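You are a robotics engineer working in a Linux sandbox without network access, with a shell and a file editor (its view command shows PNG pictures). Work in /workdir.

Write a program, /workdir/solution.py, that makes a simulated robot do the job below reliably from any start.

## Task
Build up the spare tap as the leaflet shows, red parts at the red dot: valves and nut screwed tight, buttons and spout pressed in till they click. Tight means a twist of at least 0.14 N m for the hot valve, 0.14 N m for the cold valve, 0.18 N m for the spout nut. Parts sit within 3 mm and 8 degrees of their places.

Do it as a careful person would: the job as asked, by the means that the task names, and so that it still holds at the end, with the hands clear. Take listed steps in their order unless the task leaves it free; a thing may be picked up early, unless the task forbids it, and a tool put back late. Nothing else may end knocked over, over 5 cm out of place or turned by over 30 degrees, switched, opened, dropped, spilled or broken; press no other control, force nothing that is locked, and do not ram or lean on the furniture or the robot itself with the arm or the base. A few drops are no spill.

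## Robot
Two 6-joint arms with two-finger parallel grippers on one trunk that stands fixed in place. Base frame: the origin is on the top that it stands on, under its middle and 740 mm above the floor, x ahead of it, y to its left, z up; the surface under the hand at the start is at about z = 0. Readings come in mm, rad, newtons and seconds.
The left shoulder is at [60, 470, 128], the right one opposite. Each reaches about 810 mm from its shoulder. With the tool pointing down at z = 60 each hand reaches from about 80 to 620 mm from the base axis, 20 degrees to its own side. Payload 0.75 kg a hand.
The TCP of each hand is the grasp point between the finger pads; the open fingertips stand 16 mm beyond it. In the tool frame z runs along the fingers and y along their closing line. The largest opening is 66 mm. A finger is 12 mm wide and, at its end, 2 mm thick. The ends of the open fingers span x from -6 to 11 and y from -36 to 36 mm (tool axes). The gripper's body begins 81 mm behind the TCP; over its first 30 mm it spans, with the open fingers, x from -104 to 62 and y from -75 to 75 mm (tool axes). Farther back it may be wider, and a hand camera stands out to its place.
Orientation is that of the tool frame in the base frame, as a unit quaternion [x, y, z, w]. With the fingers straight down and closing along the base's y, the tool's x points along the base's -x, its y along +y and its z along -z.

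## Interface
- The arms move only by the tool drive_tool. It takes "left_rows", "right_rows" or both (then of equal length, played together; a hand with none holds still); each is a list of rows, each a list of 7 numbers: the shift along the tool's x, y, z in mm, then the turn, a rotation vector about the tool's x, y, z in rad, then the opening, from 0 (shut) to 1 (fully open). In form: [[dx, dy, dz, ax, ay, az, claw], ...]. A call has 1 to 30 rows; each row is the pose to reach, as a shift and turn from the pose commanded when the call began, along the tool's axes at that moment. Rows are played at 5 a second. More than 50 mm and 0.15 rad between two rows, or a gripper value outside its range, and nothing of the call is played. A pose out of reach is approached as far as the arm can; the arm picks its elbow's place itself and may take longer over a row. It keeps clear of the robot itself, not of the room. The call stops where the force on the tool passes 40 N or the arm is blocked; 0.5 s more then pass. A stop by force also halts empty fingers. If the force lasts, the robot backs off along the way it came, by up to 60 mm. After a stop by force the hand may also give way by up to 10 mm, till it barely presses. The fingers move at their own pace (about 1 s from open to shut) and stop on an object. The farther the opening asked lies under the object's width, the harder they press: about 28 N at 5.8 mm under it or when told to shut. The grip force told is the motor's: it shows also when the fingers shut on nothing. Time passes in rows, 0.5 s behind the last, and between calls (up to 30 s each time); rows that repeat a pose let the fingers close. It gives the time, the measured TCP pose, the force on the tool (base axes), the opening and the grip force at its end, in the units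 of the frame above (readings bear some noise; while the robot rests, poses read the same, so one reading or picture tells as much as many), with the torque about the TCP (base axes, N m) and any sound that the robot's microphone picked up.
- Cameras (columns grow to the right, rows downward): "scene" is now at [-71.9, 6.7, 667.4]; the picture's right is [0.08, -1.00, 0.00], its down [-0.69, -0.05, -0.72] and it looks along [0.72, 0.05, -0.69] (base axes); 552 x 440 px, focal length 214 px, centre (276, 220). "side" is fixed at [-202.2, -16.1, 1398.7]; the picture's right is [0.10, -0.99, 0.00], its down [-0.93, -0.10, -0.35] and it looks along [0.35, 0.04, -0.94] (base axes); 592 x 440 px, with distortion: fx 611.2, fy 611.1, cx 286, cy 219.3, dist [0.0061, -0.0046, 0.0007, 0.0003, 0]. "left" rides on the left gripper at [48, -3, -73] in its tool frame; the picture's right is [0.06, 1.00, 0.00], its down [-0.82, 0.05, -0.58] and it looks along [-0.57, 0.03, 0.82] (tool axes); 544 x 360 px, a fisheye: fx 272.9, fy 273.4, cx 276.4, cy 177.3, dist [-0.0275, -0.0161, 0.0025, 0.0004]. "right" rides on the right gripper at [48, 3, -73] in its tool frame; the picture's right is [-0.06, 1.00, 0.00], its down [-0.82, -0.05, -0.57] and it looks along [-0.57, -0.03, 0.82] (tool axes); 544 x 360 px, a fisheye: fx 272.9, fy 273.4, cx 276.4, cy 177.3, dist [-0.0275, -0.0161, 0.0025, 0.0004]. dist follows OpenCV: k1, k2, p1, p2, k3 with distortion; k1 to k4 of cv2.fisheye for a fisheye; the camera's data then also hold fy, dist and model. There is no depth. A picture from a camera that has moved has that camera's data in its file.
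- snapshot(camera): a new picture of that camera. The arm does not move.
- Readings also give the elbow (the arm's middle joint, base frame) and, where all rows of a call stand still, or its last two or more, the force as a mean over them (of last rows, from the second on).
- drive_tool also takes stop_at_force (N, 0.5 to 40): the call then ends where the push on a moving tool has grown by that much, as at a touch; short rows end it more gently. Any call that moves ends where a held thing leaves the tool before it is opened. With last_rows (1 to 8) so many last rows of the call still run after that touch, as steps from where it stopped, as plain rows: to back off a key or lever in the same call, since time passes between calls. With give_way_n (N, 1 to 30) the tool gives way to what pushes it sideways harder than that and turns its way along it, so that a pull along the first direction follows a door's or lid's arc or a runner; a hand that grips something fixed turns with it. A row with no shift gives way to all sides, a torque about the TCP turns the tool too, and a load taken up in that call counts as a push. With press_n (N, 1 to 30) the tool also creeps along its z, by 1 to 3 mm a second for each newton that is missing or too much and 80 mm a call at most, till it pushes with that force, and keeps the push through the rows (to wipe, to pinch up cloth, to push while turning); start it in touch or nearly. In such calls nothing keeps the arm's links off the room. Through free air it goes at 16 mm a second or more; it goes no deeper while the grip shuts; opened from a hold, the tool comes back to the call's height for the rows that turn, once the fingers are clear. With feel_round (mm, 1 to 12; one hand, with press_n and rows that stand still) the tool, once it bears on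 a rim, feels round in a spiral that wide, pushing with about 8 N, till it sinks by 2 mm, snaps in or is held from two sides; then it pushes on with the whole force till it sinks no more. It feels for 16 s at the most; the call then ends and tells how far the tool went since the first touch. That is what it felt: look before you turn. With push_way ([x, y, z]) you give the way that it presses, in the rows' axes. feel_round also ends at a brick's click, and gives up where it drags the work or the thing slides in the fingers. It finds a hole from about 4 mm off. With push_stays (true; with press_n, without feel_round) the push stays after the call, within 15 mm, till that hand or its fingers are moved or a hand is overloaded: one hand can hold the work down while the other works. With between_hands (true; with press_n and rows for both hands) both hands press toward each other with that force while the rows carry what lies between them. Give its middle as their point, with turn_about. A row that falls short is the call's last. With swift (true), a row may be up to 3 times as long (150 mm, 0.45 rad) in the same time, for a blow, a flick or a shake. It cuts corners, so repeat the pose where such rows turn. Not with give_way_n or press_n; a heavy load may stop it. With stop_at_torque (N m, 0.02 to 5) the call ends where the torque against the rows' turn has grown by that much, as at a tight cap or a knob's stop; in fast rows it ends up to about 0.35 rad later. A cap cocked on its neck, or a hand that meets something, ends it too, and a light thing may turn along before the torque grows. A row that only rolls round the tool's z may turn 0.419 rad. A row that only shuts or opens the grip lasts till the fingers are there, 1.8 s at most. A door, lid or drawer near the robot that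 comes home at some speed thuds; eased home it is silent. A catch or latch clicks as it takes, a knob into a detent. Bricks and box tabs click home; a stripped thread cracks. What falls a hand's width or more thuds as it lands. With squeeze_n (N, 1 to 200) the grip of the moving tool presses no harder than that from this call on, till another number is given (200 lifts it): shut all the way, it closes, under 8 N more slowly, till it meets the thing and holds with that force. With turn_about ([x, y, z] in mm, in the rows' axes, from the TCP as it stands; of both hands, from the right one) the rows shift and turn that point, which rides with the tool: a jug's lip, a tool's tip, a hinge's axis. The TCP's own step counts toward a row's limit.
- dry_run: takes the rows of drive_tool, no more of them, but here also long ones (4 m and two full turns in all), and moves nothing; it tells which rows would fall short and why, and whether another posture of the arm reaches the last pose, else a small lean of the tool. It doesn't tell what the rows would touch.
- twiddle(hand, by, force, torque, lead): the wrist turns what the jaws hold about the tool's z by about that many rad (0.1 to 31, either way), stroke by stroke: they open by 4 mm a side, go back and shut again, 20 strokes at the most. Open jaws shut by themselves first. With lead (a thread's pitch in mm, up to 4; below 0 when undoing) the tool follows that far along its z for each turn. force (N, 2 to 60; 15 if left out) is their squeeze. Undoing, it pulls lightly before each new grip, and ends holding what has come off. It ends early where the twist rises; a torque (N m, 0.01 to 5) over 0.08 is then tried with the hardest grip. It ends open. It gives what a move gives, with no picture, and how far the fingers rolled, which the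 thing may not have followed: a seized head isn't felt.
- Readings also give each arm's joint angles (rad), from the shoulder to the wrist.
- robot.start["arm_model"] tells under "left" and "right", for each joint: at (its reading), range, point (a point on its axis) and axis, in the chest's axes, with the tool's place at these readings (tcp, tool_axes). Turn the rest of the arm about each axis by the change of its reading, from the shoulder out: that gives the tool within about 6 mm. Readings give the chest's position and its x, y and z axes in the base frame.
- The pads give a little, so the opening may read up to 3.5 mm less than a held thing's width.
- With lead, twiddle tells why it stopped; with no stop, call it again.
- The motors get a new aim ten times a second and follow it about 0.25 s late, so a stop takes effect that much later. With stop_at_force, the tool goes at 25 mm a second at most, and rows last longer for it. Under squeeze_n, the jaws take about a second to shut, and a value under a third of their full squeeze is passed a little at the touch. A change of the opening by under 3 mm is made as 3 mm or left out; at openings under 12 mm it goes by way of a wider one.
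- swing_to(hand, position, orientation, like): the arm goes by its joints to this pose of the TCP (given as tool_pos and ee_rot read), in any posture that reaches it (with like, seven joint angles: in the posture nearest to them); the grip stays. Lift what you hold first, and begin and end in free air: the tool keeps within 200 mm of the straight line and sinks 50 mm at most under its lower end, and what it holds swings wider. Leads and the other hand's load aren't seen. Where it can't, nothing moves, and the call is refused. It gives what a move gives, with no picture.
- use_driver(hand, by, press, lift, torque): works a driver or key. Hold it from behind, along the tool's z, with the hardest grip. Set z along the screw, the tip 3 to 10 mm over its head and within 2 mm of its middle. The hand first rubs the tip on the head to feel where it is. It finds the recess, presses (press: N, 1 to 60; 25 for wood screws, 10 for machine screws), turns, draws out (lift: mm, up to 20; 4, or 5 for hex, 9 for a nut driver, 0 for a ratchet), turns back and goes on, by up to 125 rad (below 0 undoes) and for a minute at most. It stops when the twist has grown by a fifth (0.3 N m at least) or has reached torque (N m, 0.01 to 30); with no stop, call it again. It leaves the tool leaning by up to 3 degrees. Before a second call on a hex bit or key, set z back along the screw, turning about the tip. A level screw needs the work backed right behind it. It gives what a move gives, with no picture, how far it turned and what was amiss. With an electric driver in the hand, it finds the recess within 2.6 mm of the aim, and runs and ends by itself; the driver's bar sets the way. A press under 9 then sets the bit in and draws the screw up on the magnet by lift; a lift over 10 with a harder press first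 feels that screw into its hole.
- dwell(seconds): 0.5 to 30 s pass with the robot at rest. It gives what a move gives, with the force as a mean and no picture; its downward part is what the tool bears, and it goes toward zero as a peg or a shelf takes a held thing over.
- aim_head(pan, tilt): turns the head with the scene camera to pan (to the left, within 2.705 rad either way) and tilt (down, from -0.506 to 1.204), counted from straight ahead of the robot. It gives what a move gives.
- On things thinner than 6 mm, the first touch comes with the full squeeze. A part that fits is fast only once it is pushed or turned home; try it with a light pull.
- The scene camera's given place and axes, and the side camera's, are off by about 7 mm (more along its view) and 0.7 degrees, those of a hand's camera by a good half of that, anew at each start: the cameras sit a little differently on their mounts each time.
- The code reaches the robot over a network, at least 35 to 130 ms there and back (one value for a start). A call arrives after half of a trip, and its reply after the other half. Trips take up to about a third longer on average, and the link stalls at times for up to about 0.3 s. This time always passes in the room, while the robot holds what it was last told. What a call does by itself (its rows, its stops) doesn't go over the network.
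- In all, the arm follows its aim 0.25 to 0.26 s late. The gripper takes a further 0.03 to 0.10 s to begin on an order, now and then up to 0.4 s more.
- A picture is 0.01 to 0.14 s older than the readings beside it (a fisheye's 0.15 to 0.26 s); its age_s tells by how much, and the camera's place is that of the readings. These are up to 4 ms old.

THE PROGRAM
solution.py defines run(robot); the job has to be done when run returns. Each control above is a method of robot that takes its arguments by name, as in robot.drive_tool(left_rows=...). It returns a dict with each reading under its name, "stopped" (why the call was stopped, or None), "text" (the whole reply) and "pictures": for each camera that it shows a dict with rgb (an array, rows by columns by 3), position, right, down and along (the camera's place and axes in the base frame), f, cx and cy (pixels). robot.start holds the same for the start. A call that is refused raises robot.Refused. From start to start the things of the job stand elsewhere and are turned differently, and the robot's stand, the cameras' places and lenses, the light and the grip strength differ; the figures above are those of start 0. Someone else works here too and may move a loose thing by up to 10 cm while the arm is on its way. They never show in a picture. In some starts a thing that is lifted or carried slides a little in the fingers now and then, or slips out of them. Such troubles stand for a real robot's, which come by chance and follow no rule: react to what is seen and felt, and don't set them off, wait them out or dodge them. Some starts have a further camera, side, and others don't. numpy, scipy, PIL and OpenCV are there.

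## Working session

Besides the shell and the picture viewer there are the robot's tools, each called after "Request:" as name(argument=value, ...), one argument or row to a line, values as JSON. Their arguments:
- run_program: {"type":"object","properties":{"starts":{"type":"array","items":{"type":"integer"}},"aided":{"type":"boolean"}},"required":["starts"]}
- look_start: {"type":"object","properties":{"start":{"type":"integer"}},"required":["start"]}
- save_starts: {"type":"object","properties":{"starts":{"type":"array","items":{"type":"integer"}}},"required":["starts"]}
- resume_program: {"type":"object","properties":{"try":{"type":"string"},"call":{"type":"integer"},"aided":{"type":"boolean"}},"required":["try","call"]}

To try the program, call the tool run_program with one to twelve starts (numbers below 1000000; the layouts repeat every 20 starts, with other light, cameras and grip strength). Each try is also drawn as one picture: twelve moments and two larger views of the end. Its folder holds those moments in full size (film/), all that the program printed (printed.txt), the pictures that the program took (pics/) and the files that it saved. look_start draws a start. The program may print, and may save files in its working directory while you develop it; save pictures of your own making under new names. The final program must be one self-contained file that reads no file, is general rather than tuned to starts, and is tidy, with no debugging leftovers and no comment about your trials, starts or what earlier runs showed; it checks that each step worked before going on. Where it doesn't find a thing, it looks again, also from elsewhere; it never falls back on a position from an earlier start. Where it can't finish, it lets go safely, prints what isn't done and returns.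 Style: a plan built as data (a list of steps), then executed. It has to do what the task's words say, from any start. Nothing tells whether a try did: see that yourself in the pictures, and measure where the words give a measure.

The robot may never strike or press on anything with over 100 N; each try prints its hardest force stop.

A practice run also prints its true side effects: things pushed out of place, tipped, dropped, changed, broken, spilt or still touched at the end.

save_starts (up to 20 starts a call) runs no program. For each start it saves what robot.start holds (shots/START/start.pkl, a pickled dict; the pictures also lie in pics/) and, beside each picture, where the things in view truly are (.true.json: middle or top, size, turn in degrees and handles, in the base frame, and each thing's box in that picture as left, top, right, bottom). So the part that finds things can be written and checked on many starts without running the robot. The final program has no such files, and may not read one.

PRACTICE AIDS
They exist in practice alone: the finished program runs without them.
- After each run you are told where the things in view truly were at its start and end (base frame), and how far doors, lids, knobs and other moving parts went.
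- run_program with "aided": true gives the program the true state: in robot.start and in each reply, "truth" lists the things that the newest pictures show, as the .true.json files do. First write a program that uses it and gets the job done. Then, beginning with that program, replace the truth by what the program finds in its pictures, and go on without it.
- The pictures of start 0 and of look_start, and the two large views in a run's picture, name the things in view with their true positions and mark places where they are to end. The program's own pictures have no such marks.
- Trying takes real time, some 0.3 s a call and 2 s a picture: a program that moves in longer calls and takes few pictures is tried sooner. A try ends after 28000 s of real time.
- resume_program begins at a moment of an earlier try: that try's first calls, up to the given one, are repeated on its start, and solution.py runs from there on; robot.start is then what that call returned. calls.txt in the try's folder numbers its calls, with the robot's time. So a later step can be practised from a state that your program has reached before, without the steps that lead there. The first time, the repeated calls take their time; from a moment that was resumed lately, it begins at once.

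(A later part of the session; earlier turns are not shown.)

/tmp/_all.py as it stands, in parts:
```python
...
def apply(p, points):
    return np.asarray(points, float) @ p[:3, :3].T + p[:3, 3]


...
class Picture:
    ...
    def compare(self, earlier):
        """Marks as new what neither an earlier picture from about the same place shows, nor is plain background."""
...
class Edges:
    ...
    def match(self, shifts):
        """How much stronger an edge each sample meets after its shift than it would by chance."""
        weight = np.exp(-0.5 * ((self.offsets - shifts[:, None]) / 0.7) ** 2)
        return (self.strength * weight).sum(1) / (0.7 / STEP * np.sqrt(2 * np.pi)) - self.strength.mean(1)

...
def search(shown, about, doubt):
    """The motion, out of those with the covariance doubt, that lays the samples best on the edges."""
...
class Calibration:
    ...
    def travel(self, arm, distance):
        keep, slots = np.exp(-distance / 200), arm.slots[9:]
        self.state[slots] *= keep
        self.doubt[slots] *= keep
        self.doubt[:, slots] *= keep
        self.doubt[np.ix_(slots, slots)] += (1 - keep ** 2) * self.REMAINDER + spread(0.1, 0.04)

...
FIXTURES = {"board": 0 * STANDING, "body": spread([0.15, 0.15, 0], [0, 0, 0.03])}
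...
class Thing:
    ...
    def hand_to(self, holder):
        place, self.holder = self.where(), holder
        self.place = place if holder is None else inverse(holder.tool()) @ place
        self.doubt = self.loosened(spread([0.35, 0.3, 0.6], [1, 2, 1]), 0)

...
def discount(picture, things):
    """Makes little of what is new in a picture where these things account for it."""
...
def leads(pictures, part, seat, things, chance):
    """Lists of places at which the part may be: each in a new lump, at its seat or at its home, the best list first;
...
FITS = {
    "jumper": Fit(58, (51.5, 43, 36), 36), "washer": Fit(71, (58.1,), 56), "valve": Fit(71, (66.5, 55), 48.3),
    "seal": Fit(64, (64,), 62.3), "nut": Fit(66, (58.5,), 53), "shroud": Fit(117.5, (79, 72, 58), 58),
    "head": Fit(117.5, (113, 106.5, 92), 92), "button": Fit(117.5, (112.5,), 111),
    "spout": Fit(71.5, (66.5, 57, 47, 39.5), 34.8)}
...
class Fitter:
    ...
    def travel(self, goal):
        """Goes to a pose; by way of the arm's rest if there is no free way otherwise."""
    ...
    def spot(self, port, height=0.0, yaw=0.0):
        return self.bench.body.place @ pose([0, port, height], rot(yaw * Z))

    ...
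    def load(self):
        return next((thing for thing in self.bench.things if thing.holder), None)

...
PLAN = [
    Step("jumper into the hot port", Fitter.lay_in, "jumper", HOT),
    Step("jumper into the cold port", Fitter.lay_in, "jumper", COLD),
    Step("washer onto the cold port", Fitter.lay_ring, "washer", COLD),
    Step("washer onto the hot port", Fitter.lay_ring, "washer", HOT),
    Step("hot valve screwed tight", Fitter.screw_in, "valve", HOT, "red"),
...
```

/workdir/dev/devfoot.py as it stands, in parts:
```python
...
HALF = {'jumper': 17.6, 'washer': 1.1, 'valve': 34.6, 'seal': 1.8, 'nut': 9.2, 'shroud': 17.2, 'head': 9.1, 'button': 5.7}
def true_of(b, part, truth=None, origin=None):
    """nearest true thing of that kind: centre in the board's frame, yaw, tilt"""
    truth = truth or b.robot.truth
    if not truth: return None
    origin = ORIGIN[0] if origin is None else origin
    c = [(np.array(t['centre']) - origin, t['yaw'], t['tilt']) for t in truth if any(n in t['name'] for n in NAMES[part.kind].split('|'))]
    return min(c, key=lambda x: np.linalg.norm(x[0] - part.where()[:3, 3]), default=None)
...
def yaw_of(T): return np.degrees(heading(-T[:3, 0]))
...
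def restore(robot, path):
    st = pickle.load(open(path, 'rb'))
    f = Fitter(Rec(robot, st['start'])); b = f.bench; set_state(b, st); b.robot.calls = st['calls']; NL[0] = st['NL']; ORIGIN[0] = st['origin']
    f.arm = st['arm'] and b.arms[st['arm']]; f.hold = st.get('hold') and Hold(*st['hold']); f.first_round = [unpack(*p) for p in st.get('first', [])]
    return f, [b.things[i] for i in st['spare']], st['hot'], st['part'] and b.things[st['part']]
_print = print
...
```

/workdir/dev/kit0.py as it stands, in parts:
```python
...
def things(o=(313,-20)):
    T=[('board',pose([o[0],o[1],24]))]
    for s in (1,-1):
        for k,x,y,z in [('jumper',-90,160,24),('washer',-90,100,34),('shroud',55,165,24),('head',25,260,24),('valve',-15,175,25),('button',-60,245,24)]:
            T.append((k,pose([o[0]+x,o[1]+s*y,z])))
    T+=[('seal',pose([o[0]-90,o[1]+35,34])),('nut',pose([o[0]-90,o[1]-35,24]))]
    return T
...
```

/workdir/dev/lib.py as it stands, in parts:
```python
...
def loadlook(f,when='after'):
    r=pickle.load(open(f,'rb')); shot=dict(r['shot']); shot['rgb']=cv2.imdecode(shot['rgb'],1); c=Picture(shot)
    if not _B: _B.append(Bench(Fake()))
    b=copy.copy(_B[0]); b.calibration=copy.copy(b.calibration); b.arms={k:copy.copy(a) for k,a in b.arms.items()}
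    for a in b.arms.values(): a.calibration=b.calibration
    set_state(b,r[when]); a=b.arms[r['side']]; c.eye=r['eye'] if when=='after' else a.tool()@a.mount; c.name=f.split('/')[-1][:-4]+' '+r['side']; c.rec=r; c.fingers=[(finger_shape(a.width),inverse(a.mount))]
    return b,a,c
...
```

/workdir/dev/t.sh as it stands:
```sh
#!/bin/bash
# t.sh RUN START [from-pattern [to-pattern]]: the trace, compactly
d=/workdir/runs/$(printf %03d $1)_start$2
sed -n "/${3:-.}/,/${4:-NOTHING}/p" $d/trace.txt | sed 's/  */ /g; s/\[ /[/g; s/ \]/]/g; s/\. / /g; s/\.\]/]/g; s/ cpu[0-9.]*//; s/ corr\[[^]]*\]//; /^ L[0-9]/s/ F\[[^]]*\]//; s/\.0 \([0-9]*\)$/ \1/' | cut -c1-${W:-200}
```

Request:
run_program(
  starts=[88,83,85,72,60,61,62,131],
  aided=true,
)

```text
start 88: the program ran to its end; ended at 2076 s after 931 calls; force stops 0; side effects: mx nut is still touched; picture: runs/068_start88/film.png
truly, at the start (base frame, mm): valve jumper middle [223.0, 90.0, 42.0], turned -90.0 degrees; fibre washer middle [223.0, 30.0, 35.0], turned -90.0 degrees; valve shroud middle [368.0, 95.0, 41.0], turned -90.0 degrees; cross head middle [338.0, 190.0, 33.0], turned -110.0 degrees; valve jumper middle [223.0, -230.0, 42.0], turned -90.0 degrees; fibre washer middle [223.0, -170.0, 35.0], turned -90.0 degrees; valve shroud middle [368.0, -235.0, 41.0], turned -90.0 degrees; cross head middle [338.0, -330.0, 33.0], turned -70.0 degrees; spout seal middle [223.0, -35.0, 36.0], turned -90.0 degrees; hot valve middle [298.0, 105.0, 60.0], turned -90.0 degrees; index button middle [253.0, 175.0, 30.0], turned -90.0 degrees; cold valve middle [298.0, -245.0, 60.0], turned -90.0 degrees; index button middle [253.0, -315.0, 30.0], turned -90.0 degrees; spout nut middle [223.0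, -105.0, 33.0], turned -90.0 degrees; swan neck spout middle [425.0, -255.0, 117.0], turned 180.0 degrees; mixer body middle [350.0, -70.0, 56.0], turned -90.0 degrees
truly, at the end (base frame, mm): valve jumper middle [324.0, 5.0, 78.0], turned -77.0 degrees; fibre washer middle [324.0, 5.0, 81.0], turned -121.0 degrees; valve shroud middle [324.0, 5.0, 99.0], turned -123.0 degrees; cross head middle [324.0, 5.0, 125.0], turned -89.0 degrees; valve jumper middle [323.0, -144.0, 78.0], turned -105.0 degrees; fibre washer middle [322.0, -145.0, 81.0], turned -106.0 degrees; valve shroud middle [323.0, -146.0, 99.0], turned 164.0 degrees; cross head middle [322.0, -145.0, 125.0], turned -1.0 degrees; spout seal middle [324.0, -70.0, 87.0], turned -106.0 degrees; hot valve middle [324.0, 5.0, 106.0], turned -105.0 degrees; index button middle [324.0, 5.0, 141.0], turned -108.0 degrees; cold valve middle [323.0, -145.0, 106.0], turned -75.0 degrees; index button middle [323.0, -145.0, 141.0], turned -90.0 degrees; spout nut middle [323.0, -70.0, 84.0], turned 121.0 degrees; swan neck spout middle [46.0, 246.0, 10.0], turned -176.0 degrees; mixer body middle [350.0, -70.0, 56.0], turned -90.0 degrees
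c51 jumper into the hot port: the jumper isn't where it was
c636 red button pressed in: the button doesn't click
c656 red button pressed in: the button doesn't click
c703 spout pressed in: dropped on purpose at 0.88
c756 spout pressed in: no sight of the spout
c800 spout pressed in: no sight of the spout
c831 spout pressed in: the spout isn't where it was
c859 spout pressed in: no hand gets at the spout
c887 spout pressed in: no hand gets at the spout
c931 spout pressed in: something is in the right hand's way
c931 lose_on(part, grip)
    
  File "solution.py", line 1675, in close_on
    arm.trim(part.place @ grip.tool, pads, within, leeway=1.0)
    
  File "solution.py", line 2204, in g
    r = f(self, *a, **k); say(f'    {name}', show(self, r, *a, **k)); return r
  File "solution.py", line 905, in trim
    raise Setback(f"something is in the {self.side} hand's way")
<run_path>.Setback: something is in the right hand's way

c931 wall 3985 cpu 760

start 83: the program ran to its end; ended at 1181 s after 652 calls; force stops 0; side effects: mx spout is still touched; picture: runs/068_start83/film.png
truly, at the start (base frame, mm): valve jumper middle [173.0, 140.0, 42.0], turned -90.0 degrees; fibre washer middle [173.0, 80.0, 35.0], turned -90.0 degrees; valve shroud middle [318.0, 145.0, 41.0], turned -90.0 degrees; cross head middle [288.0, 240.0, 33.0], turned -110.0 degrees; valve jumper middle [173.0, -180.0, 42.0], turned -90.0 degrees; fibre washer middle [173.0, -120.0, 35.0], turned -90.0 degrees; valve shroud middle [318.0, -185.0, 41.0], turned -90.0 degrees; cross head middle [288.0, -280.0, 33.0], turned -70.0 degrees; spout seal middle [173.0, 15.0, 36.0], turned -90.0 degrees; hot valve middle [248.0, 155.0, 60.0], turned -90.0 degrees; index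 button middle [203.0, 225.0, 30.0], turned -90.0 degrees; cold valve middle [248.0, -195.0, 60.0], turned -90.0 degrees; index button middle [203.0, -265.0, 30.0], turned -90.0 degrees; spout nut middle [173.0, -55.0, 33.0], turned -90.0 degrees; swan neck spout middle [375.0, -205.0, 117.0], turned 180.0 degrees; mixer body middle [300.0, -20.0, 56.0], turned -90.0 degrees
truly, at the end (base frame, mm): valve jumper middle [274.0, 55.0, 78.0], turned -75.0 degrees; fibre washer middle [273.0, 54.0, 81.0], turned -60.0 degrees; valve shroud middle [272.0, 54.0, 99.0], turned -122.0 degrees; cross head middle [273.0, 55.0, 125.0], turned -85.0 degrees; valve jumper middle [274.0, -95.0, 78.0], turned -82.0 degrees; fibre washer middle [272.0, -95.0, 81.0], turned -106.0 degrees; valve shroud middle [272.0, -96.0, 99.0], turned 120.0 degrees; cross head middle [272.0, -95.0, 125.0], turned 166.0 degrees; spout seal middle [273.0, -21.0, 88.0], turned -105.0 degrees; hot valve middle [273.0, 54.0, 106.0], turned -100.0 degrees; index button middle [273.0, 55.0, 141.0], turned -75.0 degrees; cold valve middle [273.0, -96.0, 106.0], turned -106.0 degrees; index button middle [273.0, -96.0, 141.0], turned -60.0 degrees; spout nut middle [273.0, -21.0, 84.0], turned -148.0 degrees; swan neck spout middle [199.0, 386.0, 166.0], turned 38.0 degrees; mixer body middle [299.0, -21.0, 56.0], turned -90.0 degrees
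c558 spout pressed in: dropped on purpose at 0.88
c589 spout pressed in: the fingers closed to 0 mm, not on the spout
c598 spout pressed in: the spout isn't where it was
c634 spout pressed in: the spout doesn't show in the fingers
c640 spout pressed in: the spout doesn't show in the fingers
c646 spout pressed in: the spout doesn't show in the fingers
c652 spout pressed in: the spout doesn't show in the fingers
c652 ", line 2253, in recover
    count[0] += 1; checkpoint(f, f'{n}_{count[0]}', spare, hot, p); _rec(self, p, port, lost)
                                                                    
  File "solution.py", line 1792, in recover
    self.watch_load(part, margin=0.02)
    
  File "solution.py", line 1536, in watch_load
    raise Lost(f"the {part.kind} doesn't show in the fingers")
<run_path>.Lost: the spout doesn't show in the fingers

c652 wall 2290 cpu 285

start 85: the program ran to its end; ended at 1440 s after 823 calls; force stops 0; side effects: none; picture: runs/068_start85/film.png
truly, at the start (base frame, mm): valve jumper middle [173.0, 140.0, 42.0], turned -90.0 degrees; fibre washer middle [173.0, 80.0, 35.0], turned -90.0 degrees; valve shroud middle [318.0, 145.0, 41.0], turned -90.0 degrees; cross head middle [288.0, 240.0, 33.0], turned -110.0 degrees; valve jumper middle [173.0, -180.0, 42.0], turned -90.0 degrees; fibre washer middle [173.0, -120.0, 35.0], turned -90.0 degrees; valve shroud middle [318.0, -185.0, 41.0], turned -90.0 degrees; cross head middle [288.0, -280.0, 33.0], turned -70.0 degrees; spout seal middle [173.0, 15.0, 36.0], turned -90.0 degrees; hot valve middle [248.0, 155.0, 60.0], turned -90.0 degrees; index button middle [203.0, 225.0, 30.0], turned -90.0 degrees; cold valve middle [248.0, -195.0, 60.0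], turned -90.0 degrees; index button middle [203.0, -265.0, 30.0], turned -90.0 degrees; spout nut middle [173.0, -55.0, 33.0], turned -90.0 degrees; swan neck spout middle [375.0, -205.0, 117.0], turned 180.0 degrees; mixer body middle [300.0, -20.0, 56.0], turned -90.0 degrees
truly, at the end (base frame, mm): valve jumper middle [274.0, 54.0, 78.0], turned -75.0 degrees; fibre washer middle [273.0, 54.0, 81.0], turned -60.0 degrees; valve shroud middle [274.0, 54.0, 99.0], turned -120.0 degrees; cross head middle [273.0, 54.0, 125.0], turned -88.0 degrees; valve jumper middle [274.0, -96.0, 78.0], turned -105.0 degrees; fibre washer middle [274.0, -96.0, 81.0], turned -83.0 degrees; valve shroud middle [274.0, -97.0, 99.0], turned -164.0 degrees; cross head middle [274.0, -96.0, 125.0], turned 1.0 degrees; spout seal middle [273.0, -21.0, 88.0], turned -106.0 degrees; hot valve middle [273.0, 54.0, 106.0], turned -73.0 degrees; index button middle [273.0, 54.0, 141.0], turned -92.0 degrees; cold valve middle [273.0, -96.0, 106.0], turned -74.0 degrees; index button middle [273.0, -96.0, 141.0], turned -106.0 degrees; spout nut middle [273.0, -21.0, 84.0], turned 103.0 degrees; swan neck spout middle [217.0, -22.0, 153.0], turned -89.0 degrees; mixer leaflet middle [531.0, 225.0, 133.0], turned -90.0 degrees
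c601 red button pressed in: the left arm stopped: stopped in row 4 (left hand): the held thing left the tool; the commanded pose is now the measured one
c688 spout pressed in: dropped on purpose at 0.88
c715 spout pressed in: no hand gets at the spout
c823 done 223 looks
c823 wall 3032 cpu 355

start 72: the program ran to its end; ended at 1168 s after 618 calls; force stops 2, the hardest at 49 N; side effects: mx spout is still touched; picture: runs/068_start72/film.png
truly, at the start (base frame, mm): valve jumper middle [173.0, 140.0, 42.0], turned -90.0 degrees; fibre washer middle [173.0, 80.0, 35.0], turned -90.0 degrees; valve shroud middle [318.0, 145.0, 41.0], turned -90.0 degrees; cross head middle [288.0, 240.0, 33.0], turned -110.0 degrees; valve jumper middle [173.0, -180.0, 42.0], turned -90.0 degrees; fibre washer middle [173.0, -120.0, 35.0], turned -90.0 degrees; valve shroud middle [318.0, -185.0, 41.0], turned -90.0 degrees; cross head middle [288.0, -280.0, 33.0], turned -70.0 degrees; spout seal middle [173.0, 15.0, 36.0], turned -90.0 degrees; hot valve middle [248.0, 155.0, 60.0], turned -90.0 degrees; index button middle [203.0, 225.0, 30.0], turned -90.0 degrees; cold valve middle [248.0, -195.0, 60.0], turned -90.0 degrees; index button middle [203.0, -265.0, 30.0], turned -90.0 degrees; spout nut middle [173.0, -55.0, 33.0], turned -90.0 degrees; swan neck spout middle [375.0, -205.0, 117.0], turned 180.0 degrees; mixer body middle [300.0, -20.0, 56.0], turned -90.0 degrees
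truly, at the end (base frame, mm): valve jumper middle [273.0, 54.0, 78.0], turned -74.0 degrees; fibre washer middle [274.0, 54.0, 81.0], turned -57.0 degrees; valve shroud middle [274.0, 55.0, 99.0], turned -108.0 degrees; cross head middle [274.0, 55.0, 125.0], turned -91.0 degrees; valve jumper middle [273.0, -96.0, 78.0], turned -90.0 degrees; fibre washer middle [273.0, -95.0, 81.0], turned -105.0 degrees; valve shroud middle [272.0, -94.0, 99.0], turned 136.0 degrees; cross head middle [272.0, -95.0, 125.0], turned 2.0 degrees; spout seal middle [273.0, -20.0, 88.0], turned -112.0 degrees; hot valve middle [273.0, 55.0, 106.0], turned -104.0 degrees; index button middle [273.0, 55.0, 141.0], turned -118.0 degrees; cold valve middle [272.0, -95.0, 106.0], turned -107.0 degrees; index button middle [272.0, -95.0, 141.0], turned -75.0 degrees; spout nut middle [273.0, -20.0, 84.0], turned -137.0 degrees; swan neck spout middle [275.0, 36.0, 153.0], turned 177.0 degrees; mixer body middle [299.0, -21.0, 56.0], turned -90.0 degrees
c549 spout pressed in: dropped on purpose at 0.88
c586 spout pressed in: the right arm stopped: stopped in row 12 (right hand): the force on the tool passed its limit at 40 N (the readings are from after the stop); the commanded pose is now the measured one
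c594 spout pressed in: the left arm stopped: stopped in row 14 (left hand): the force on the tool passed its limit at 49 N (the readings are from after the stop); the commanded pose is now the measured one
c600 spout pressed in: something holds the left hand back
c606 spout pressed in: something holds the left hand back
c612 spout pressed in: something holds the left hand back
c618 spout pressed in: something holds the left hand back
c618 
  File "solution.py", line 2286, in travel
    return _travel(self, goal)
  File "solution.py", line 2204, in g
    r = f(self, *a, **k); say(f'    {name}', show(self, r, *a, **k)); return r
  File "solution.py", line 1513, in travel
    self.arm.follow(path)
    
  File "solution.py", line 848, in follow
    raise Setback(f"something holds the {self.side} hand back")
<run_path>.Setback: something holds the left hand back

c618 wall 2387 cpu 341

start 60: the program ran to its end; ended at 1880 s after 856 calls; force stops 0; side effects: none; picture: runs/068_start60/film.png
truly, at the start (base frame, mm): valve jumper middle [223.0, 140.0, 42.0], turned -90.0 degrees; fibre washer middle [223.0, 80.0, 35.0], turned -90.0 degrees; valve shroud middle [368.0, 145.0, 41.0], turned -90.0 degrees; cross head middle [338.0, 240.0, 33.0], turned -110.0 degrees; valve jumper middle [223.0, -180.0, 42.0], turned -90.0 degrees; fibre washer middle [223.0, -120.0, 35.0], turned -90.0 degrees; valve shroud middle [368.0, -185.0, 41.0], turned -90.0 degrees; cross head middle [338.0, -280.0, 33.0], turned -70.0 degrees; spout seal middle [223.0, 15.0, 36.0], turned -90.0 degrees; hot valve middle [298.0, 155.0, 60.0], turned -90.0 degrees; index button middle [253.0, 225.0, 30.0], turned -90.0 degrees; cold valve middle [298.0, -195.0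, 60.0], turned -90.0 degrees; index button middle [253.0, -265.0, 30.0], turned -90.0 degrees; spout nut middle [223.0, -55.0, 33.0], turned -90.0 degrees; swan neck spout middle [425.0, -205.0, 117.0], turned 180.0 degrees; mixer body middle [350.0, -20.0, 56.0], turned -90.0 degrees
truly, at the end (base frame, mm): valve jumper middle [323.0, 54.0, 78.0], turned -45.0 degrees; fibre washer middle [323.0, 55.0, 81.0], turned -76.0 degrees; valve shroud middle [323.0, 56.0, 99.0], turned -120.0 degrees; cross head middle [324.0, 55.0, 125.0], turned -89.0 degrees; valve jumper middle [323.0, -95.0, 78.0], turned -114.0 degrees; fibre washer middle [323.0, -94.0, 81.0], turned -105.0 degrees; valve shroud middle [324.0, -95.0, 99.0], turned -135.0 degrees; cross head middle [324.0, -94.0, 125.0], turned 0.0 degrees; spout seal middle [323.0, -20.0, 88.0], turned -105.0 degrees; hot valve middle [323.0, 55.0, 106.0], turned -75.0 degrees; index button middle [323.0, 55.0, 141.0], turned -103.0 degrees; cold valve middle [323.0, -95.0, 106.0], turned -74.0 degrees; index button middle [323.0, -95.0, 141.0], turned -105.0 degrees; spout nut middle [323.0, -20.0, 84.0], turned -121.0 degrees; swan neck spout middle [370.0, 17.0, 152.0], turned 129.0 degrees; mixer body middle [350.0, -19.0, 56.0], turned -90.0 degrees
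c45 jumper into the hot port: the jumper isn't where it was
c168 washer onto the hot port: something is in the left hand's way
c617 spout pressed in: dropped on purpose at 0.88
c667 spout pressed in: no sight of the spout
c715 spout pressed in: no sight of the spout
c763 spout pressed in: no sight of the spout
c811 spout pressed in: no sight of the spout
c850 spout pressed in: no hand gets at the spout
c856 spout pressed in: no hand gets at the spout
c856 6, in carry_out
    raise setback
  File "solution.py", line 2102, in carry_out
    return step.skill(fitter, part, port)
           
  File "solution.py", line 2052, in fit_spout
    self.swivel(part, port)
    
  File "solution.py", line 2035, in swivel
    self.take(part, choice)
    
  File "solution.py", line 1683, in take
    raise Lost(f"no hand gets at the {part.kind}")
<run_path>.Lost: no hand gets at the spout

c856 wall 3398 cpu 758

start 61: the program ran to its end; ended at 1552 s after 853 calls; force stops 0; side effects: none; picture: runs/068_start61/film.png
truly, at the start (base frame, mm): valve jumper middle [223.0, 140.0, 42.0], turned -90.0 degrees; fibre washer middle [223.0, 80.0, 35.0], turned -90.0 degrees; valve shroud middle [368.0, 145.0, 41.0], turned -90.0 degrees; cross head middle [338.0, 240.0, 33.0], turned -110.0 degrees; valve jumper middle [223.0, -180.0, 42.0], turned -90.0 degrees; fibre washer middle [223.0, -120.0, 35.0], turned -90.0 degrees; valve shroud middle [368.0, -185.0, 41.0], turned -90.0 degrees; cross head middle [338.0, -280.0, 33.0], turned -70.0 degrees; spout seal middle [223.0, 15.0, 36.0], turned -90.0 degrees; hot valve middle [298.0, 155.0, 60.0], turned -90.0 degrees; index button middle [253.0, 225.0, 30.0], turned -90.0 degrees; cold valve middle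 [298.0, -195.0, 60.0], turned -90.0 degrees; index button middle [253.0, -265.0, 30.0], turned -90.0 degrees; spout nut middle [223.0, -55.0, 33.0], turned -90.0 degrees; swan neck spout middle [425.0, -205.0, 117.0], turned -180.0 degrees; mixer body middle [350.0, -20.0, 56.0], turned -90.0 degrees
truly, at the end (base frame, mm): valve jumper middle [324.0, 54.0, 78.0], turned -76.0 degrees; fibre washer middle [323.0, 54.0, 81.0], turned -75.0 degrees; valve shroud middle [323.0, 55.0, 99.0], turned -120.0 degrees; cross head middle [322.0, 54.0, 125.0], turned -88.0 degrees; valve jumper middle [324.0, -96.0, 78.0], turned -107.0 degrees; fibre washer middle [323.0, -95.0, 81.0], turned -104.0 degrees; valve shroud middle [323.0, -96.0, 99.0], turned -150.0 degrees; cross head middle [322.0, -96.0, 125.0], turned 0.0 degrees; spout seal middle [323.0, -21.0, 88.0], turned -106.0 degrees; hot valve middle [323.0, 54.0, 106.0], turned -101.0 degrees; index button middle [323.0, 54.0, 141.0], turned -105.0 degrees; cold valve middle [323.0, -96.0, 106.0], turned -74.0 degrees; index button middle [323.0, -96.0, 141.0], turned -105.0 degrees; spout nut middle [323.0, -21.0, 84.0], turned 119.0 degrees; swan neck spout middle [267.0, -20.0, 153.0], turned -91.0 degrees; mixer body middle [350.0, -21.0, 56.0], turned -90.0 degrees
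c725 spout pressed in: dropped on purpose at 0.88
c773 spout pressed in: no sight of the spout
c853 done 220 looks
c853 wall 3457 cpu 418

start 62: the program ran to its end; ended at 1358 s after 759 calls; force stops 0; side effects: mx spout is still touched; picture: runs/068_start62/film.png
truly, at the start (base frame, mm): valve jumper middle [223.0, 140.0, 42.0], turned -90.0 degrees; fibre washer middle [223.0, 80.0, 35.0], turned -90.0 degrees; valve shroud middle [368.0, 145.0, 41.0], turned -90.0 degrees; cross head middle [338.0, 240.0, 33.0], turned -110.0 degrees; valve jumper middle [223.0, -180.0, 42.0], turned -90.0 degrees; fibre washer middle [223.0, -120.0, 35.0], turned -90.0 degrees; valve shroud middle [368.0, -185.0, 41.0], turned -90.0 degrees; cross head middle [338.0, -280.0, 33.0], turned -70.0 degrees; spout seal middle [223.0, 15.0, 36.0], turned -90.0 degrees; hot valve middle [298.0, 155.0, 60.0], turned -90.0 degrees; index button middle [253.0, 225.0, 30.0], turned -90.0 degrees; cold valve middle [298.0, -195.0, 60.0], turned -90.0 degrees; index button middle [253.0, -265.0, 30.0], turned -90.0 degrees; spout nut middle [223.0, -55.0, 33.0], turned -90.0 degrees; swan neck spout middle [425.0, -205.0, 117.0], turned -180.0 degrees; mixer body middle [350.0, -20.0, 56.0], turned -90.0 degrees
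truly, at the end (base frame, mm): valve jumper middle [324.0, 55.0, 78.0], turned -91.0 degrees; fibre washer middle [323.0, 54.0, 81.0], turned -75.0 degrees; valve shroud middle [323.0, 55.0, 99.0], turned -50.0 degrees; cross head middle [322.0, 55.0, 125.0], turned -101.0 degrees; valve jumper middle [322.0, -96.0, 78.0], turned -105.0 degrees; fibre washer middle [322.0, -95.0, 81.0], turned -105.0 degrees; valve shroud middle [322.0, -97.0, 99.0], turned -120.0 degrees; cross head middle [322.0, -96.0, 125.0], turned -5.0 degrees; spout seal middle [323.0, -20.0, 88.0], turned -106.0 degrees; hot valve middle [323.0, 54.0, 106.0], turned -105.0 degrees; index button middle [323.0, 54.0, 141.0], turned -120.0 degrees; cold valve middle [323.0, -96.0, 106.0], turned -75.0 degrees; index button middle [323.0, -96.0, 141.0], turned -106.0 degrees; spout nut middle [323.0, -21.0, 84.0], turned 120.0 degrees; swan neck spout middle [239.0, -386.0, 184.0], turned 97.0 degrees; mixer body middle [349.0, -21.0, 56.0], turned -90.0 degrees
c688 spout pressed in: dropped on purpose at 0.88
c693 spout pressed in: the right arm stopped: stopped in row 6 (right hand): the held thing left the tool; the commanded pose is now the measured one
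c735 spout pressed in: the spout doesn't show in the fingers
c741 spout pressed in: the spout doesn't show in the fingers
c747 spout pressed in: the spout doesn't show in the fingers
c753 spout pressed in: the spout doesn't show in the fingers
c759 spout pressed in: the spout doesn't show in the fingers
c759 ", line 2253, in recover
    count[0] += 1; checkpoint(f, f'{n}_{count[0]}', spare, hot, p); _rec(self, p, port, lost)
                                                                    
  File "solution.py", line 1792, in recover
    self.watch_load(part, margin=0.02)
    
  File "solution.py", line 1536, in watch_load
    raise Lost(f"the {part.kind} doesn't show in the fingers")
<run_path>.Lost: the spout doesn't show in the fingers

c759 wall 2976 cpu 299

start 131: the program ran to its end; ended at 1508 s after 792 calls; force stops 0; side effects: mx spout is still touched; picture: runs/068_start131/film.png
truly, at the start (base frame, mm): valve jumper middle [273.0, 190.0, 42.0], turned -90.0 degrees; fibre washer middle [273.0, 130.0, 35.0], turned -90.0 degrees; valve shroud middle [418.0, 195.0, 41.0], turned -90.0 degrees; cross head middle [388.0, 290.0, 33.0], turned -110.0 degrees; valve jumper middle [273.0, -130.0, 42.0], turned -90.0 degrees; fibre washer middle [273.0, -70.0, 35.0], turned -90.0 degrees; valve shroud middle [418.0, -135.0, 41.0], turned -90.0 degrees; cross head middle [388.0, -230.0, 33.0], turned -70.0 degrees; spout seal middle [273.0, 65.0, 36.0], turned -90.0 degrees; hot valve middle [348.0, 205.0, 60.0], turned -90.0 degrees; index button middle [303.0, 275.0, 30.0], turned -90.0 degrees; cold valve middle [348.0, -145.0, 60.0], turned -90.0 degrees; index button middle [303.0, -215.0, 30.0], turned -90.0 degrees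; spout nut middle [273.0, -5.0, 33.0], turned -90.0 degrees; swan neck spout middle [475.0, -155.0, 117.0], turned -180.0 degrees; mixer body middle [399.0, 30.0, 56.0], turned -90.0 degrees
truly, at the end (base frame, mm): valve jumper middle [374.0, 105.0, 78.0], turned -87.0 degrees; fibre washer middle [373.0, 105.0, 81.0], turned -76.0 degrees; valve shroud middle [372.0, 106.0, 99.0], turned -120.0 degrees; cross head middle [373.0, 106.0, 125.0], turned -89.0 degrees; valve jumper middle [373.0, -45.0, 78.0], turned -88.0 degrees; fibre washer middle [372.0, -45.0, 81.0], turned -85.0 degrees; valve shroud middle [373.0, -45.0, 99.0], turned -61.0 degrees; cross head middle [372.0, -45.0, 125.0], turned -4.0 degrees; spout seal middle [373.0, 31.0, 88.0], turned -61.0 degrees; hot valve middle [373.0, 105.0, 106.0], turned -105.0 degrees; index button middle [373.0, 105.0, 141.0], turned -90.0 degrees; cold valve middle [373.0, -45.0, 106.0], turned -75.0 degrees; index button middle [373.0, -45.0, 141.0], turned -105.0 degrees; spout nut middle [373.0, 30.0, 84.0], turned 149.0 degrees; swan neck spout middle [141.0, 299.0, 191.0], turned -99.0 degrees; mixer body middle [400.0, 30.0, 56.0], turned -90.0 degrees
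c644 spout pressed in: dropped on purpose at 0.88
c682 spout pressed in: the right arm can't reach that far
c734 spout pressed in: the fingers closed to 0 mm, not on the spout
c743 spout pressed in: the spout isn't where it was
c780 spout pressed in: the spout doesn't show in the fingers
c786 spout pressed in: the spout doesn't show in the fingers
c792 spout pressed in: the spout doesn't show in the fingers
c792 ", line 2253, in recover
    count[0] += 1; checkpoint(f, f'{n}_{count[0]}', spare, hot, p); _rec(self, p, port, lost)
                                                                    
  File "solution.py", line 1792, in recover
    self.watch_load(part, margin=0.02)
    
  File "solution.py", line 1536, in watch_load
    raise Lost(f"the {part.kind} doesn't show in the fingers")
<run_path>.Lost: the spout doesn't show in the fingers

c792 wall 3062 cpu 358
```

```bash
cd /workdir && cat > dev/ts.sh <<'E'
#!/bin/bash
# short trace without the look_round lines: ts.sh RUN START PATTERN [N]
W=${W:-175} /workdir/dev/t.sh $1 $2 | sed -n "/$3/,\$p" | awk '/travel.*( 229\]| 259\]| 289\])/{skip=1;next} skip&&/^ L/{skip=0;next} /^checkpoint/{next} {skip=0;print}' | head -${4:-50}
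E
chmod +x dev/ts.sh; dev/ts.sh 68 72 dropped 40
```

```text
PRINT spout pressed in: dropped on purpose at 0.88
 jaws 0.0 -> 0.0 grip 17.6
 travel r c562 to[-64.3 -320.7 216.1] yaw40 miss[-0.6 -1 -2.2] elbow2.03
 travel l c569 to[-59.3 359.3 217.4] yaw-41 miss[-1.9 0.2 -2.9] elbow2.02
 travel r c570 to[73.1 -173.1 165.3] yaw-40 miss[2.3 1.9 -1] elbow1.56
 L167 r c571 m0.36 | spout m0.00/0 at[140.5 -325.4 5.9] tilt[-20.3 40] yaw-109 true[-34 45 138] -134 5
 travel r c572 to[65.5 -210.7 165.3] yaw17 miss[0.3 -0.7 0.6] elbow1.68
 L168 r c573 m0.23 | spout m0.00/0 at[140.5 -325.4 5.9] tilt[-20.3 40] yaw-109 true[-34 45 138] -134 5
 travel r c574 to[93 -237.4 165.3] yaw74 miss[0.5 -0.4 0.3] elbow1.67
 L169 r c575 m0.24 | spout m0.00/0 at[140.5 -325.4 5.9] tilt[-20.3 40] yaw-109 true[-34 45 138] -134 5
 inspect False spout at[101.4 -250 189.3] tilt164 m0.10/480 true(array([-34., 45., 138]), -134.0, 5)
 travel r c576 to[-64.3 -320.7 216.2] yaw40 miss[-2.3 -0.9 -1.3] elbow2.03
 travel l c577 to[-29.6 18 206] yaw17 miss[2.8 -0.9 -4.2] elbow0.72
 L170 l c578 m0.16 | spout m0.00/0 at[18 44 -52.9] tilt[-4 -23.5] yaw-90 true[-46 18 128] -108 2
 travel l c579 to[-29.6 41.6 206] yaw-17 miss[0.6 1.8 4.9] elbow0.91
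 L171 l c580 m0.18 | spout m0.00/0 at[18 44 -52.9] tilt[-4 -23.5] yaw-90 true[-46 18 128] -108 2
 travel l c581 to[-2.1 68.3 206] yaw-74 miss[-0.2 0.6 1.3] elbow1.02
 L172 l c582 m0.15 | spout m0.00/0 at[18 44 -52.9] tilt[-4 -23.5] yaw-90 true[-18 51 128] -152 2
 inspect True spout at[14 -103.6 -38.8] tilt39 m0.14/219 true(array([-18., 51., 128]), -152.0, 2)
 choose_hand 881 right lean35 spare9 own206
 choose_hand 649 right lean23 spare20 own600
 travel l c583 to[-59.3 359.3 217.3] yaw-41 miss[0.1 3.4 -2.8] elbow2.02
 travel r c584 to[-20.5 10.7 121.8] yaw85 miss[-18.2 8.7 -21.1] elbow0.94
 L173 r c585 m0.13 | spout m0.18/88 at[7.7 -109.7 -41] tilt[-6.2 36.3] yaw-107 true[-10 64 128] -164 6
 [586 drive_tool] stopped in row 12 (right hand): the force on the tool passed its limit at 40 N (the readings are from after the stop); the commanded pose is now the measured
PRINT spout pressed in: the right arm stopped: stopped in row 12 (right hand): the force on the tool passed its limit at 40 N (the readings are from after the stop); the comma
 jaws 35.5 -> 36.0 grip 0.1
 choose_hand 1434 right lean35 spare9 own206
 choose_hand 616 left lean37 spare20 own600
 travel r c592 to[-64.5 -320.8 215.8] yaw40 miss[0.7 -2 -1] elbow2.04
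 [594 drive_tool] heard: snap | stopped in row 14 (left hand): the force on the tool passed its limit at 49 N (the readings are from after the stop); the commanded pose is now
PRINT spout pressed in: the left arm stopped: stopped in row 14 (left hand): the force on the tool passed its limit at 49 N (the readings are from after the stop); the command
 jaws 35.5 -> 36.0 grip 0.1
 choose_hand 1434 right lean35 spare9 own206
 choose_hand 616 left lean37 spare20 own600
PRINT spout pressed in: something holds the left hand back
 jaws 35.5 -> 36.0 grip 0.1
 choose_hand 1434 right lean35 spare9 own206
 choose_hand 616 left lean37 spare20 own600
PRINT spout pressed in: something holds the left hand back
```

```bash
cd /workdir && grep -h "PRINT" runs/06[467]_*/trace.txt runs/068*/trace.txt | grep -E "left the tool|doesn't show in" | cut -c1-60 | sort | uniq -c; W=160 dev/ts.sh 68 83 dropped 48 | grep -v "travel"; echo; W=160 dev/ts.sh 68 62 dropped 44 | grep -v travel
```

```text
      2 PRINT cold valve screwed tight: the right arm stopped: stopp
      1 PRINT cross head onto the cold valve: the right arm stopped:
      1 PRINT cross head onto the hot valve: the left arm stopped: s
      1 PRINT red button pressed in: the left arm stopped: stopped i
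      1 PRINT spout pressed in: the right arm stopped: stopped in ro
     12 PRINT spout pressed in: the spout doesn't show in the finger
PRINT spout pressed in: dropped on purpose at 0.88
 jaws 0.0 -> 16.2 grip 33.0
 L162 r c564 m0.38 | spout m0.07/226 at[-100.5 -344.8 117.9] tilt[13.8 12.8] yaw-140 hand[35.6 -1.4 99.3] true[-36 -293 149] 128 9
 L163 r c566 m0.18 | spout m0.13/208 at[9.3 -0.3 81.4] tilt[0.6 0.3] yaw-15 hand[9.6 -3.4 112.2] true[-35 12 121] -107 16
 L164 r c568 m0.19 | spout m0.12/207 at[9.7 -0.3 73.5] tilt[0.4 0.4] yaw-15 hand[9.3 -3.6 112.2] true[-34 11 112] -107 17
 peck c569 step[-0.1 0.2 -8] -> [8.6 -1.2 65.1] F[2.4 5.5 0.8]
 peck c570 step[0.5 0.7 -9.1] -> [8.4 0.2 59.6] F[1.9 5.7 0.7]
 peck c571 step[0.7 -0.5 -1.3] -> [8.8 0.3 58] F[2.9 4.9 0.2]
 L165 r c572 m0.19 | spout m0.13/200 at[8.7 0.5 57.9] tilt[-0.1 -0.5] yaw-15 hand[9.3 -3.9 112.3] true[-31 11 94] -108 21
 peck c573 step[0.5 -0.9 -11.9] -> [9 -0.8 43.1] F[3.5 5.3 0.8]
 peck c574 step[0.2 0.5 -4.6] -> [9.3 -1.1 38.5] F[2.8 6.2 1.1]
 L166 r c575 m0.20 | spout m0.11/189 at[9.7 -0.6 38.3] tilt[-0.1 -0.4] yaw-15 hand[9.5 -4.4 112.2] true[-26 9 72] -108 25
 L167 r c580 m0.14 | spout m0.04/182 at[10.5 -0.2 35.8] tilt[-2.2 0.6] yaw-15 true[4 12 29] -108 50
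 L168 r c581 m0.16 | spout m0.08/149 at[10.3 0.6 35.1] tilt[-0.4 -2.3] yaw42 true[4 12 29] -108 50
 choose_hand 22 right lean0 spare50 own0
 L169 r c583 m0.16 | spout m0.02/163 at[10.3 0.6 35.1] tilt[-0.4 -2.3] yaw42 true[4 12 29] -108 50
 L170 r c585 m0.16 | spout m0.04/174 at[10.3 0.6 35.1] tilt[-0.4 -2.3] yaw42 true[4 12 29] -108 50
 trim None c587 miss[0 -0.1 1]
 jaws 0 -> 0.0 grip 0.0
PRINT spout pressed in: the fingers closed to 0 mm, not on the spout
 jaws 0.0 -> 0.0 grip 0.0
 L171 r c595 m0.15 | spout m0.02/181 at[10.3 0.6 35.8] tilt[-1.7 -1.5] yaw42 true[4 12 29] -108 50
 L172 r c596 m0.18 | spout m0.13/113 at[10 0.8 36.8] tilt[3.3 -1.2] yaw78 true[4 12 29] -108 50
 choose_hand 25 right lean0 spare50 own0
 L173 r c598 m0.18 | spout m0.07/136 at[29 -0.7 36.7] tilt[-4.6 -0.3] yaw81 true[4 12 29] -108 50
PRINT spout pressed in: the spout isn't where it was
 jaws 65.5 -> 66.0 grip 0.1
 L182 l c621 m0.20 | spout m0.00/0 at[-3.5 -16.7 -79.8] tilt[-26.1 22.2] yaw177 true[4 12 29] -108 50
 L183 l c623 m0.21 | spout m0.00/0 at[-3.5 -16.7 -79.8] tilt[-26.1 22.2] yaw177 true[4 12 29] -108 50
 L184 l c625 m0.19 | spout m0.00/0 at[-3.5 -16.7 -79.8] tilt[-26.1 22.2] yaw177 true[4 12 29] -108 50
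 inspect True spout at[10.9 -30.5 -72.7] tilt45 m0.17/336 true(array([4., 12., 29]), -108.0, 50)
 choose_hand inf left lean35 spare20 own172
 choose_hand 653 left lean31 spare20 own600
 L185 l c627 m0.20 | spout m0.16/138 at[7.2 -32.2 -72.5] tilt[-30.1 26.6] yaw179 true[4 12 29] -108 50
 L186 l c629 m0.25 | spout m0.20/138 at[6.8 -31.9 -71.8] tilt[-29.9 26.7] yaw179 true[4 12 29] -108 50
 trim None c629 miss[0.5 0.2 0.7]
 jaws 0 -> 16.2 grip 33.4

PRINT spout pressed in: dropped on purpose at 0.88
 jaws 0.0 -> 16.0 grip 29.0
 [693 drive_tool] stopped in row 6 (right hand): the held thing left the tool; the commanded pose is now the measured one
PRINT spout pressed in: the right arm stopped: stopped in row 6 (right hand): the held thing left the tool; the commanded pose is now the measured one
 jaws 0 -> 0.0 grip 21.3
 L183 l c720 m0.18 | spout m0.00/0 at[97.7 98.2 64.8] tilt[-47.3 -30.3] yaw-59 true[-9 95 39] 4 102
 L184 l c722 m0.19 | spout m0.00/0 at[97.7 98.2 64.8] tilt[-47.3 -30.3] yaw-59 true[-9 95 39] 4 102
 L185 l c724 m0.16 | spout m0.00/0 at[97.7 98.2 64.8] tilt[-47.3 -30.3] yaw-59 true[-9 95 39] 4 102
 inspect True spout at[98.8 97.1 63.6] tilt101 m0.17/605 true(array([-9., 95., 39]), 4.0, 102)
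 choose_hand 3658 right lean65 spare20 own324
 choose_hand 649 right lean80 spare20 own600
 L186 r c727 m0.22 | spout m0.19/168 at[98.4 98.7 64.6] tilt[-47.1 -30.6] yaw-59 true[-9 95 39] 4 102
 L187 r c729 m0.22 | spout m0.20/211 at[98.2 98 66] tilt[-47.1 -30.4] yaw-59 true[-9 95 39] 4 102
 trim None c730 miss[0.3 -0.7 0]
 jaws 0 -> 16.8 grip 28.8
 L188 r c733 m0.22 | spout m0.23/182 at[98.1 97.2 66.6] tilt[-47.1 -30.4] yaw-59 true[-10 95 39] 5 102
 L189 r c735 m0.19 | spout m0.03/159 at[91.9 66.2 101.7] tilt[-47.1 -30.7] yaw-59 hand[129.7 -69.4 28.2] true[-11 94 84] 3 101
PRINT spout pressed in: the spout doesn't show in the fingers
 jaws 0.0 -> 16.8 grip 28.9
 L190 r c741 m0.27 | spout m0.02/166 at[-169 -456.2 187.4] tilt[5.3 56.2] yaw177 hand[129.7 -69.4 28.2] true[-73 -364 159] 96 41
PRINT spout pressed in: the spout doesn't show in the fingers
 jaws 0 -> 16.4 grip 28.9
 L191 r c747 m0.26 | spout m0.06/170 at[-153.3 -455.8 173.9] tilt[-2.3 55.4] yaw-176 hand[114.9 -80.4 43.5] true[-76 -365 161] 96 41
PRINT spout pressed in: the spout doesn't show in the fingers
 jaws 0 -> 16.4 grip 29.4
 L192 r c753 m0.27 | spout m0.05/174 at[-152.8 -456.3 173.6] tilt[-2.3 55.4] yaw-176 hand[114.9 -80.4 43.5] true[-76 -366 160] 97 41
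PRINT spout pressed in: the spout doesn't show in the fingers
 jaws 0 -> 16.4 grip 28.7
 L193 r c759 m0.28 | spout m0.05/171 at[-151.4 -456.9 173.4] tilt[-2.3 55.4] yaw-176 hand[114.9 -80.4 43.5] true[-74 -366 160] 97 41
PRINT spout pressed in: the spout doesn't show in the fingers
PRINT ", line 2253, in recover
 count[0] += 1; checkpoint(f, f'{n}_{count[0]}', spare, hot, p); _rec(self, p, port, lost)
 
 File "solution.py", line 1792, in recover
```

```bash
cd /workdir && export OMP_NUM_THREADS=1 OPENBLAS_NUM_THREADS=1 && grep -n "self.hold\|f.hold" src/*.py dev/devfoot.py dev/mock.py | cut -c1-140; cat > dev/sl.py <<'E'
"""offline leads on recorded look rounds: sl.py 68_72 ..."""
from lib import *
import lib,re
def rounds(r):
    d='/workdir/runs/%03d_start%s'%(int(r.split('_')[0]),r.split('_')[1]); ck=None; cur=[]; last=''
    for l in list(open(d+'/trace.txt'))+['checkpoint x']:
        if l.startswith('checkpoint'):
            if ck and '_' in ck and len(cur)>5: yield d,ck,cur
            ck=l.split()[1]; cur=[]
        m=re.match(r'\s+L(\d+) ',l)
        if m and re.search(r'travel.*to\[[^\]]* (229|259|289)\.\]',last): cur.append(int(m[1]))
        last=l
def case(d,ck,idx):
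    st=pickle.load(open(f'{d}/ck_{ck}.pkl','rb'))
    class R(Fake):
        def __init__(s): s.start=st['start']
    f,spare,hot,part=restore(R(),f'{d}/ck_{ck}.pkl'); lib.RECS.clear()
    pics=[loadlook(f'{d}/L{i:03d}.pkl')[2] for i in idx]; things=f.bench.things
    if part.holder: part.hand_to(None)
    true=true_of(f.bench,part,pics[-1].rec['truth'],st['origin']) or next(filter(None,(true_of(f.bench,part,p.rec['truth'],st['origin']) for p in pics)),None)
    things.remove(part)
    for p in pics:
        p.compare(min(f.first_round,key=lambda first:np.linalg.norm(first.eye-p.eye))); discount(p,[t for t in things if t.kind not in FIXTURES])
    return f,part,PLAN[int(ck.split('_')[0])].port*hot,pics,true
def mid(part): return np.array([-56,0,93.]) if part.kind=='spout' else Z*HALF[part.kind]
if __name__=='__main__':
  for r in sys.argv[1:]:
    seen=[]
    for d,ck,idx in rounds(r):
        if os.environ.get('ONLY') and not ck.startswith(os.environ['ONLY']): continue
        f,part,port,pics,true=case(d,ck,idx)
        if true is None or any(np.linalg.norm(true[0]-s)<3 for s in seen): continue
        seen.append(true[0]); t0=time.time(); out=[]
        for places in leads(pics,part,f.spot(port,FITS[part.kind].stages[-1],f.yaw_of(part)),f.bench.things,f.chance):
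            e=[np.linalg.norm(apply(p,mid(part))-true[0]) for p in places]; out.append(f'{e[0]:.0f}/{min(e):.0f}')
            if e[0]<8 or len(out)==4: break
        lib._print(r,ck,part.kind,*true,'|',*out,f'{time.time()-t0:.0f}s',flush=True)
E
cd dev; (ONLY=14 python3 sl.py 68_72 68_60 68_88 68_83 > /tmp/a.txt 2>&1 & ONLY=14 python3 sl.py 68_85 68_61 68_62 68_131 > /tmp/b.txt 2>&1; wait); cat /tmp/a.txt /tmp/b.txt
```

```text
src/e_bench.py:25:        self.holder = self.stand = self.home = None
src/e_bench.py:30:        return self.place if self.holder is None else self.holder.tool() @ self.place
src/e_bench.py:33:        place, self.holder = self.where(), holder
src/e_bench.py:34:        self.place = place if holder is None else inverse(holder.tool()) @ place
src/e_bench.py:39:        return kept * self.doubt + (about_point(play, PADS - self.place[:3, 3]) if self.holder else play)
src/h_skills.py:123:        self.arm = self.hold = None
src/h_skills.py:303:        self.hold = hold = grip.hold
src/h_skills.py:408:        if part and abs(arm.width - self.hold.width) > 3:
dev/devfoot.py:101:    st = state_of(b); st.update(calls=b.robot.calls, start={k: v for k, v in b.robot.start.items()}, NL=NL[0], origin=ORI
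dev/devfoot.py:109:    f.arm = st['arm'] and b.arms[st['arm']]; f.hold = st.get('hold') and Hold(*st['hold']); f.first_round = [unpack(*p) f
dev/mock.py:10:        a.aim=aim; a.joints=aim-a.droop-SAG*a.linkage.forward(aim)[1][2]; a.width=a.opening or f.hold.width; b.robot.calls+=1
68_72 14_1 spout [-34.  45. 138.] -134.0 5 | 327/276 7/4 32s
68_60 14_3 spout [ -5.  64. 140.] -166.0 7 | 309/280 173/108 10/7 180/165 32s
68_60 14_4 spout [ 43.  49. 128.] 145.0 2 | 296/248 44/38 252/243 71s
68_60 14_7 spout [ 57.  37. 128.] 129.0 2 | 290/233 68/64 233/164 54/48 70s
68_88 14_4 spout [-267.  316.  -14.] -176.0 90 | 423/351 662/634 674/627 430/419 73s
68_83 14_3 spout [ 4. 12. 29.] -108.0 50 | 27/17 260/234 140/132 216/205 76s
68_85 14_2 spout [-44.  43. 141.] -128.0 9 | 290/282 187/177 212/202 71s
68_85 14_3 spout [-46.  36. 143.] -130.0 9 | 295/278 24/22 86/77 73/67 71s
68_61 14_1 spout [-13.  73. 135.] -162.0 15 | 205/82 328/290 137/66 13/12 36s
68_61 14_2 spout [ 29.  56. 128.] 162.0 3 | 191/58 29/29 265/258 43/39 74s
68_62 14_2 spout [-9. 95. 39.] 4.0 102 | 2/2 33s
68_131 14_1 spout [ 26.  66. 141.] 167.0 8 | 10/10 279/267 113/111 211/143 31s
68_131 14_4 spout [-3. 81. 21.] 139.0 70 | 3/3 34s
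```

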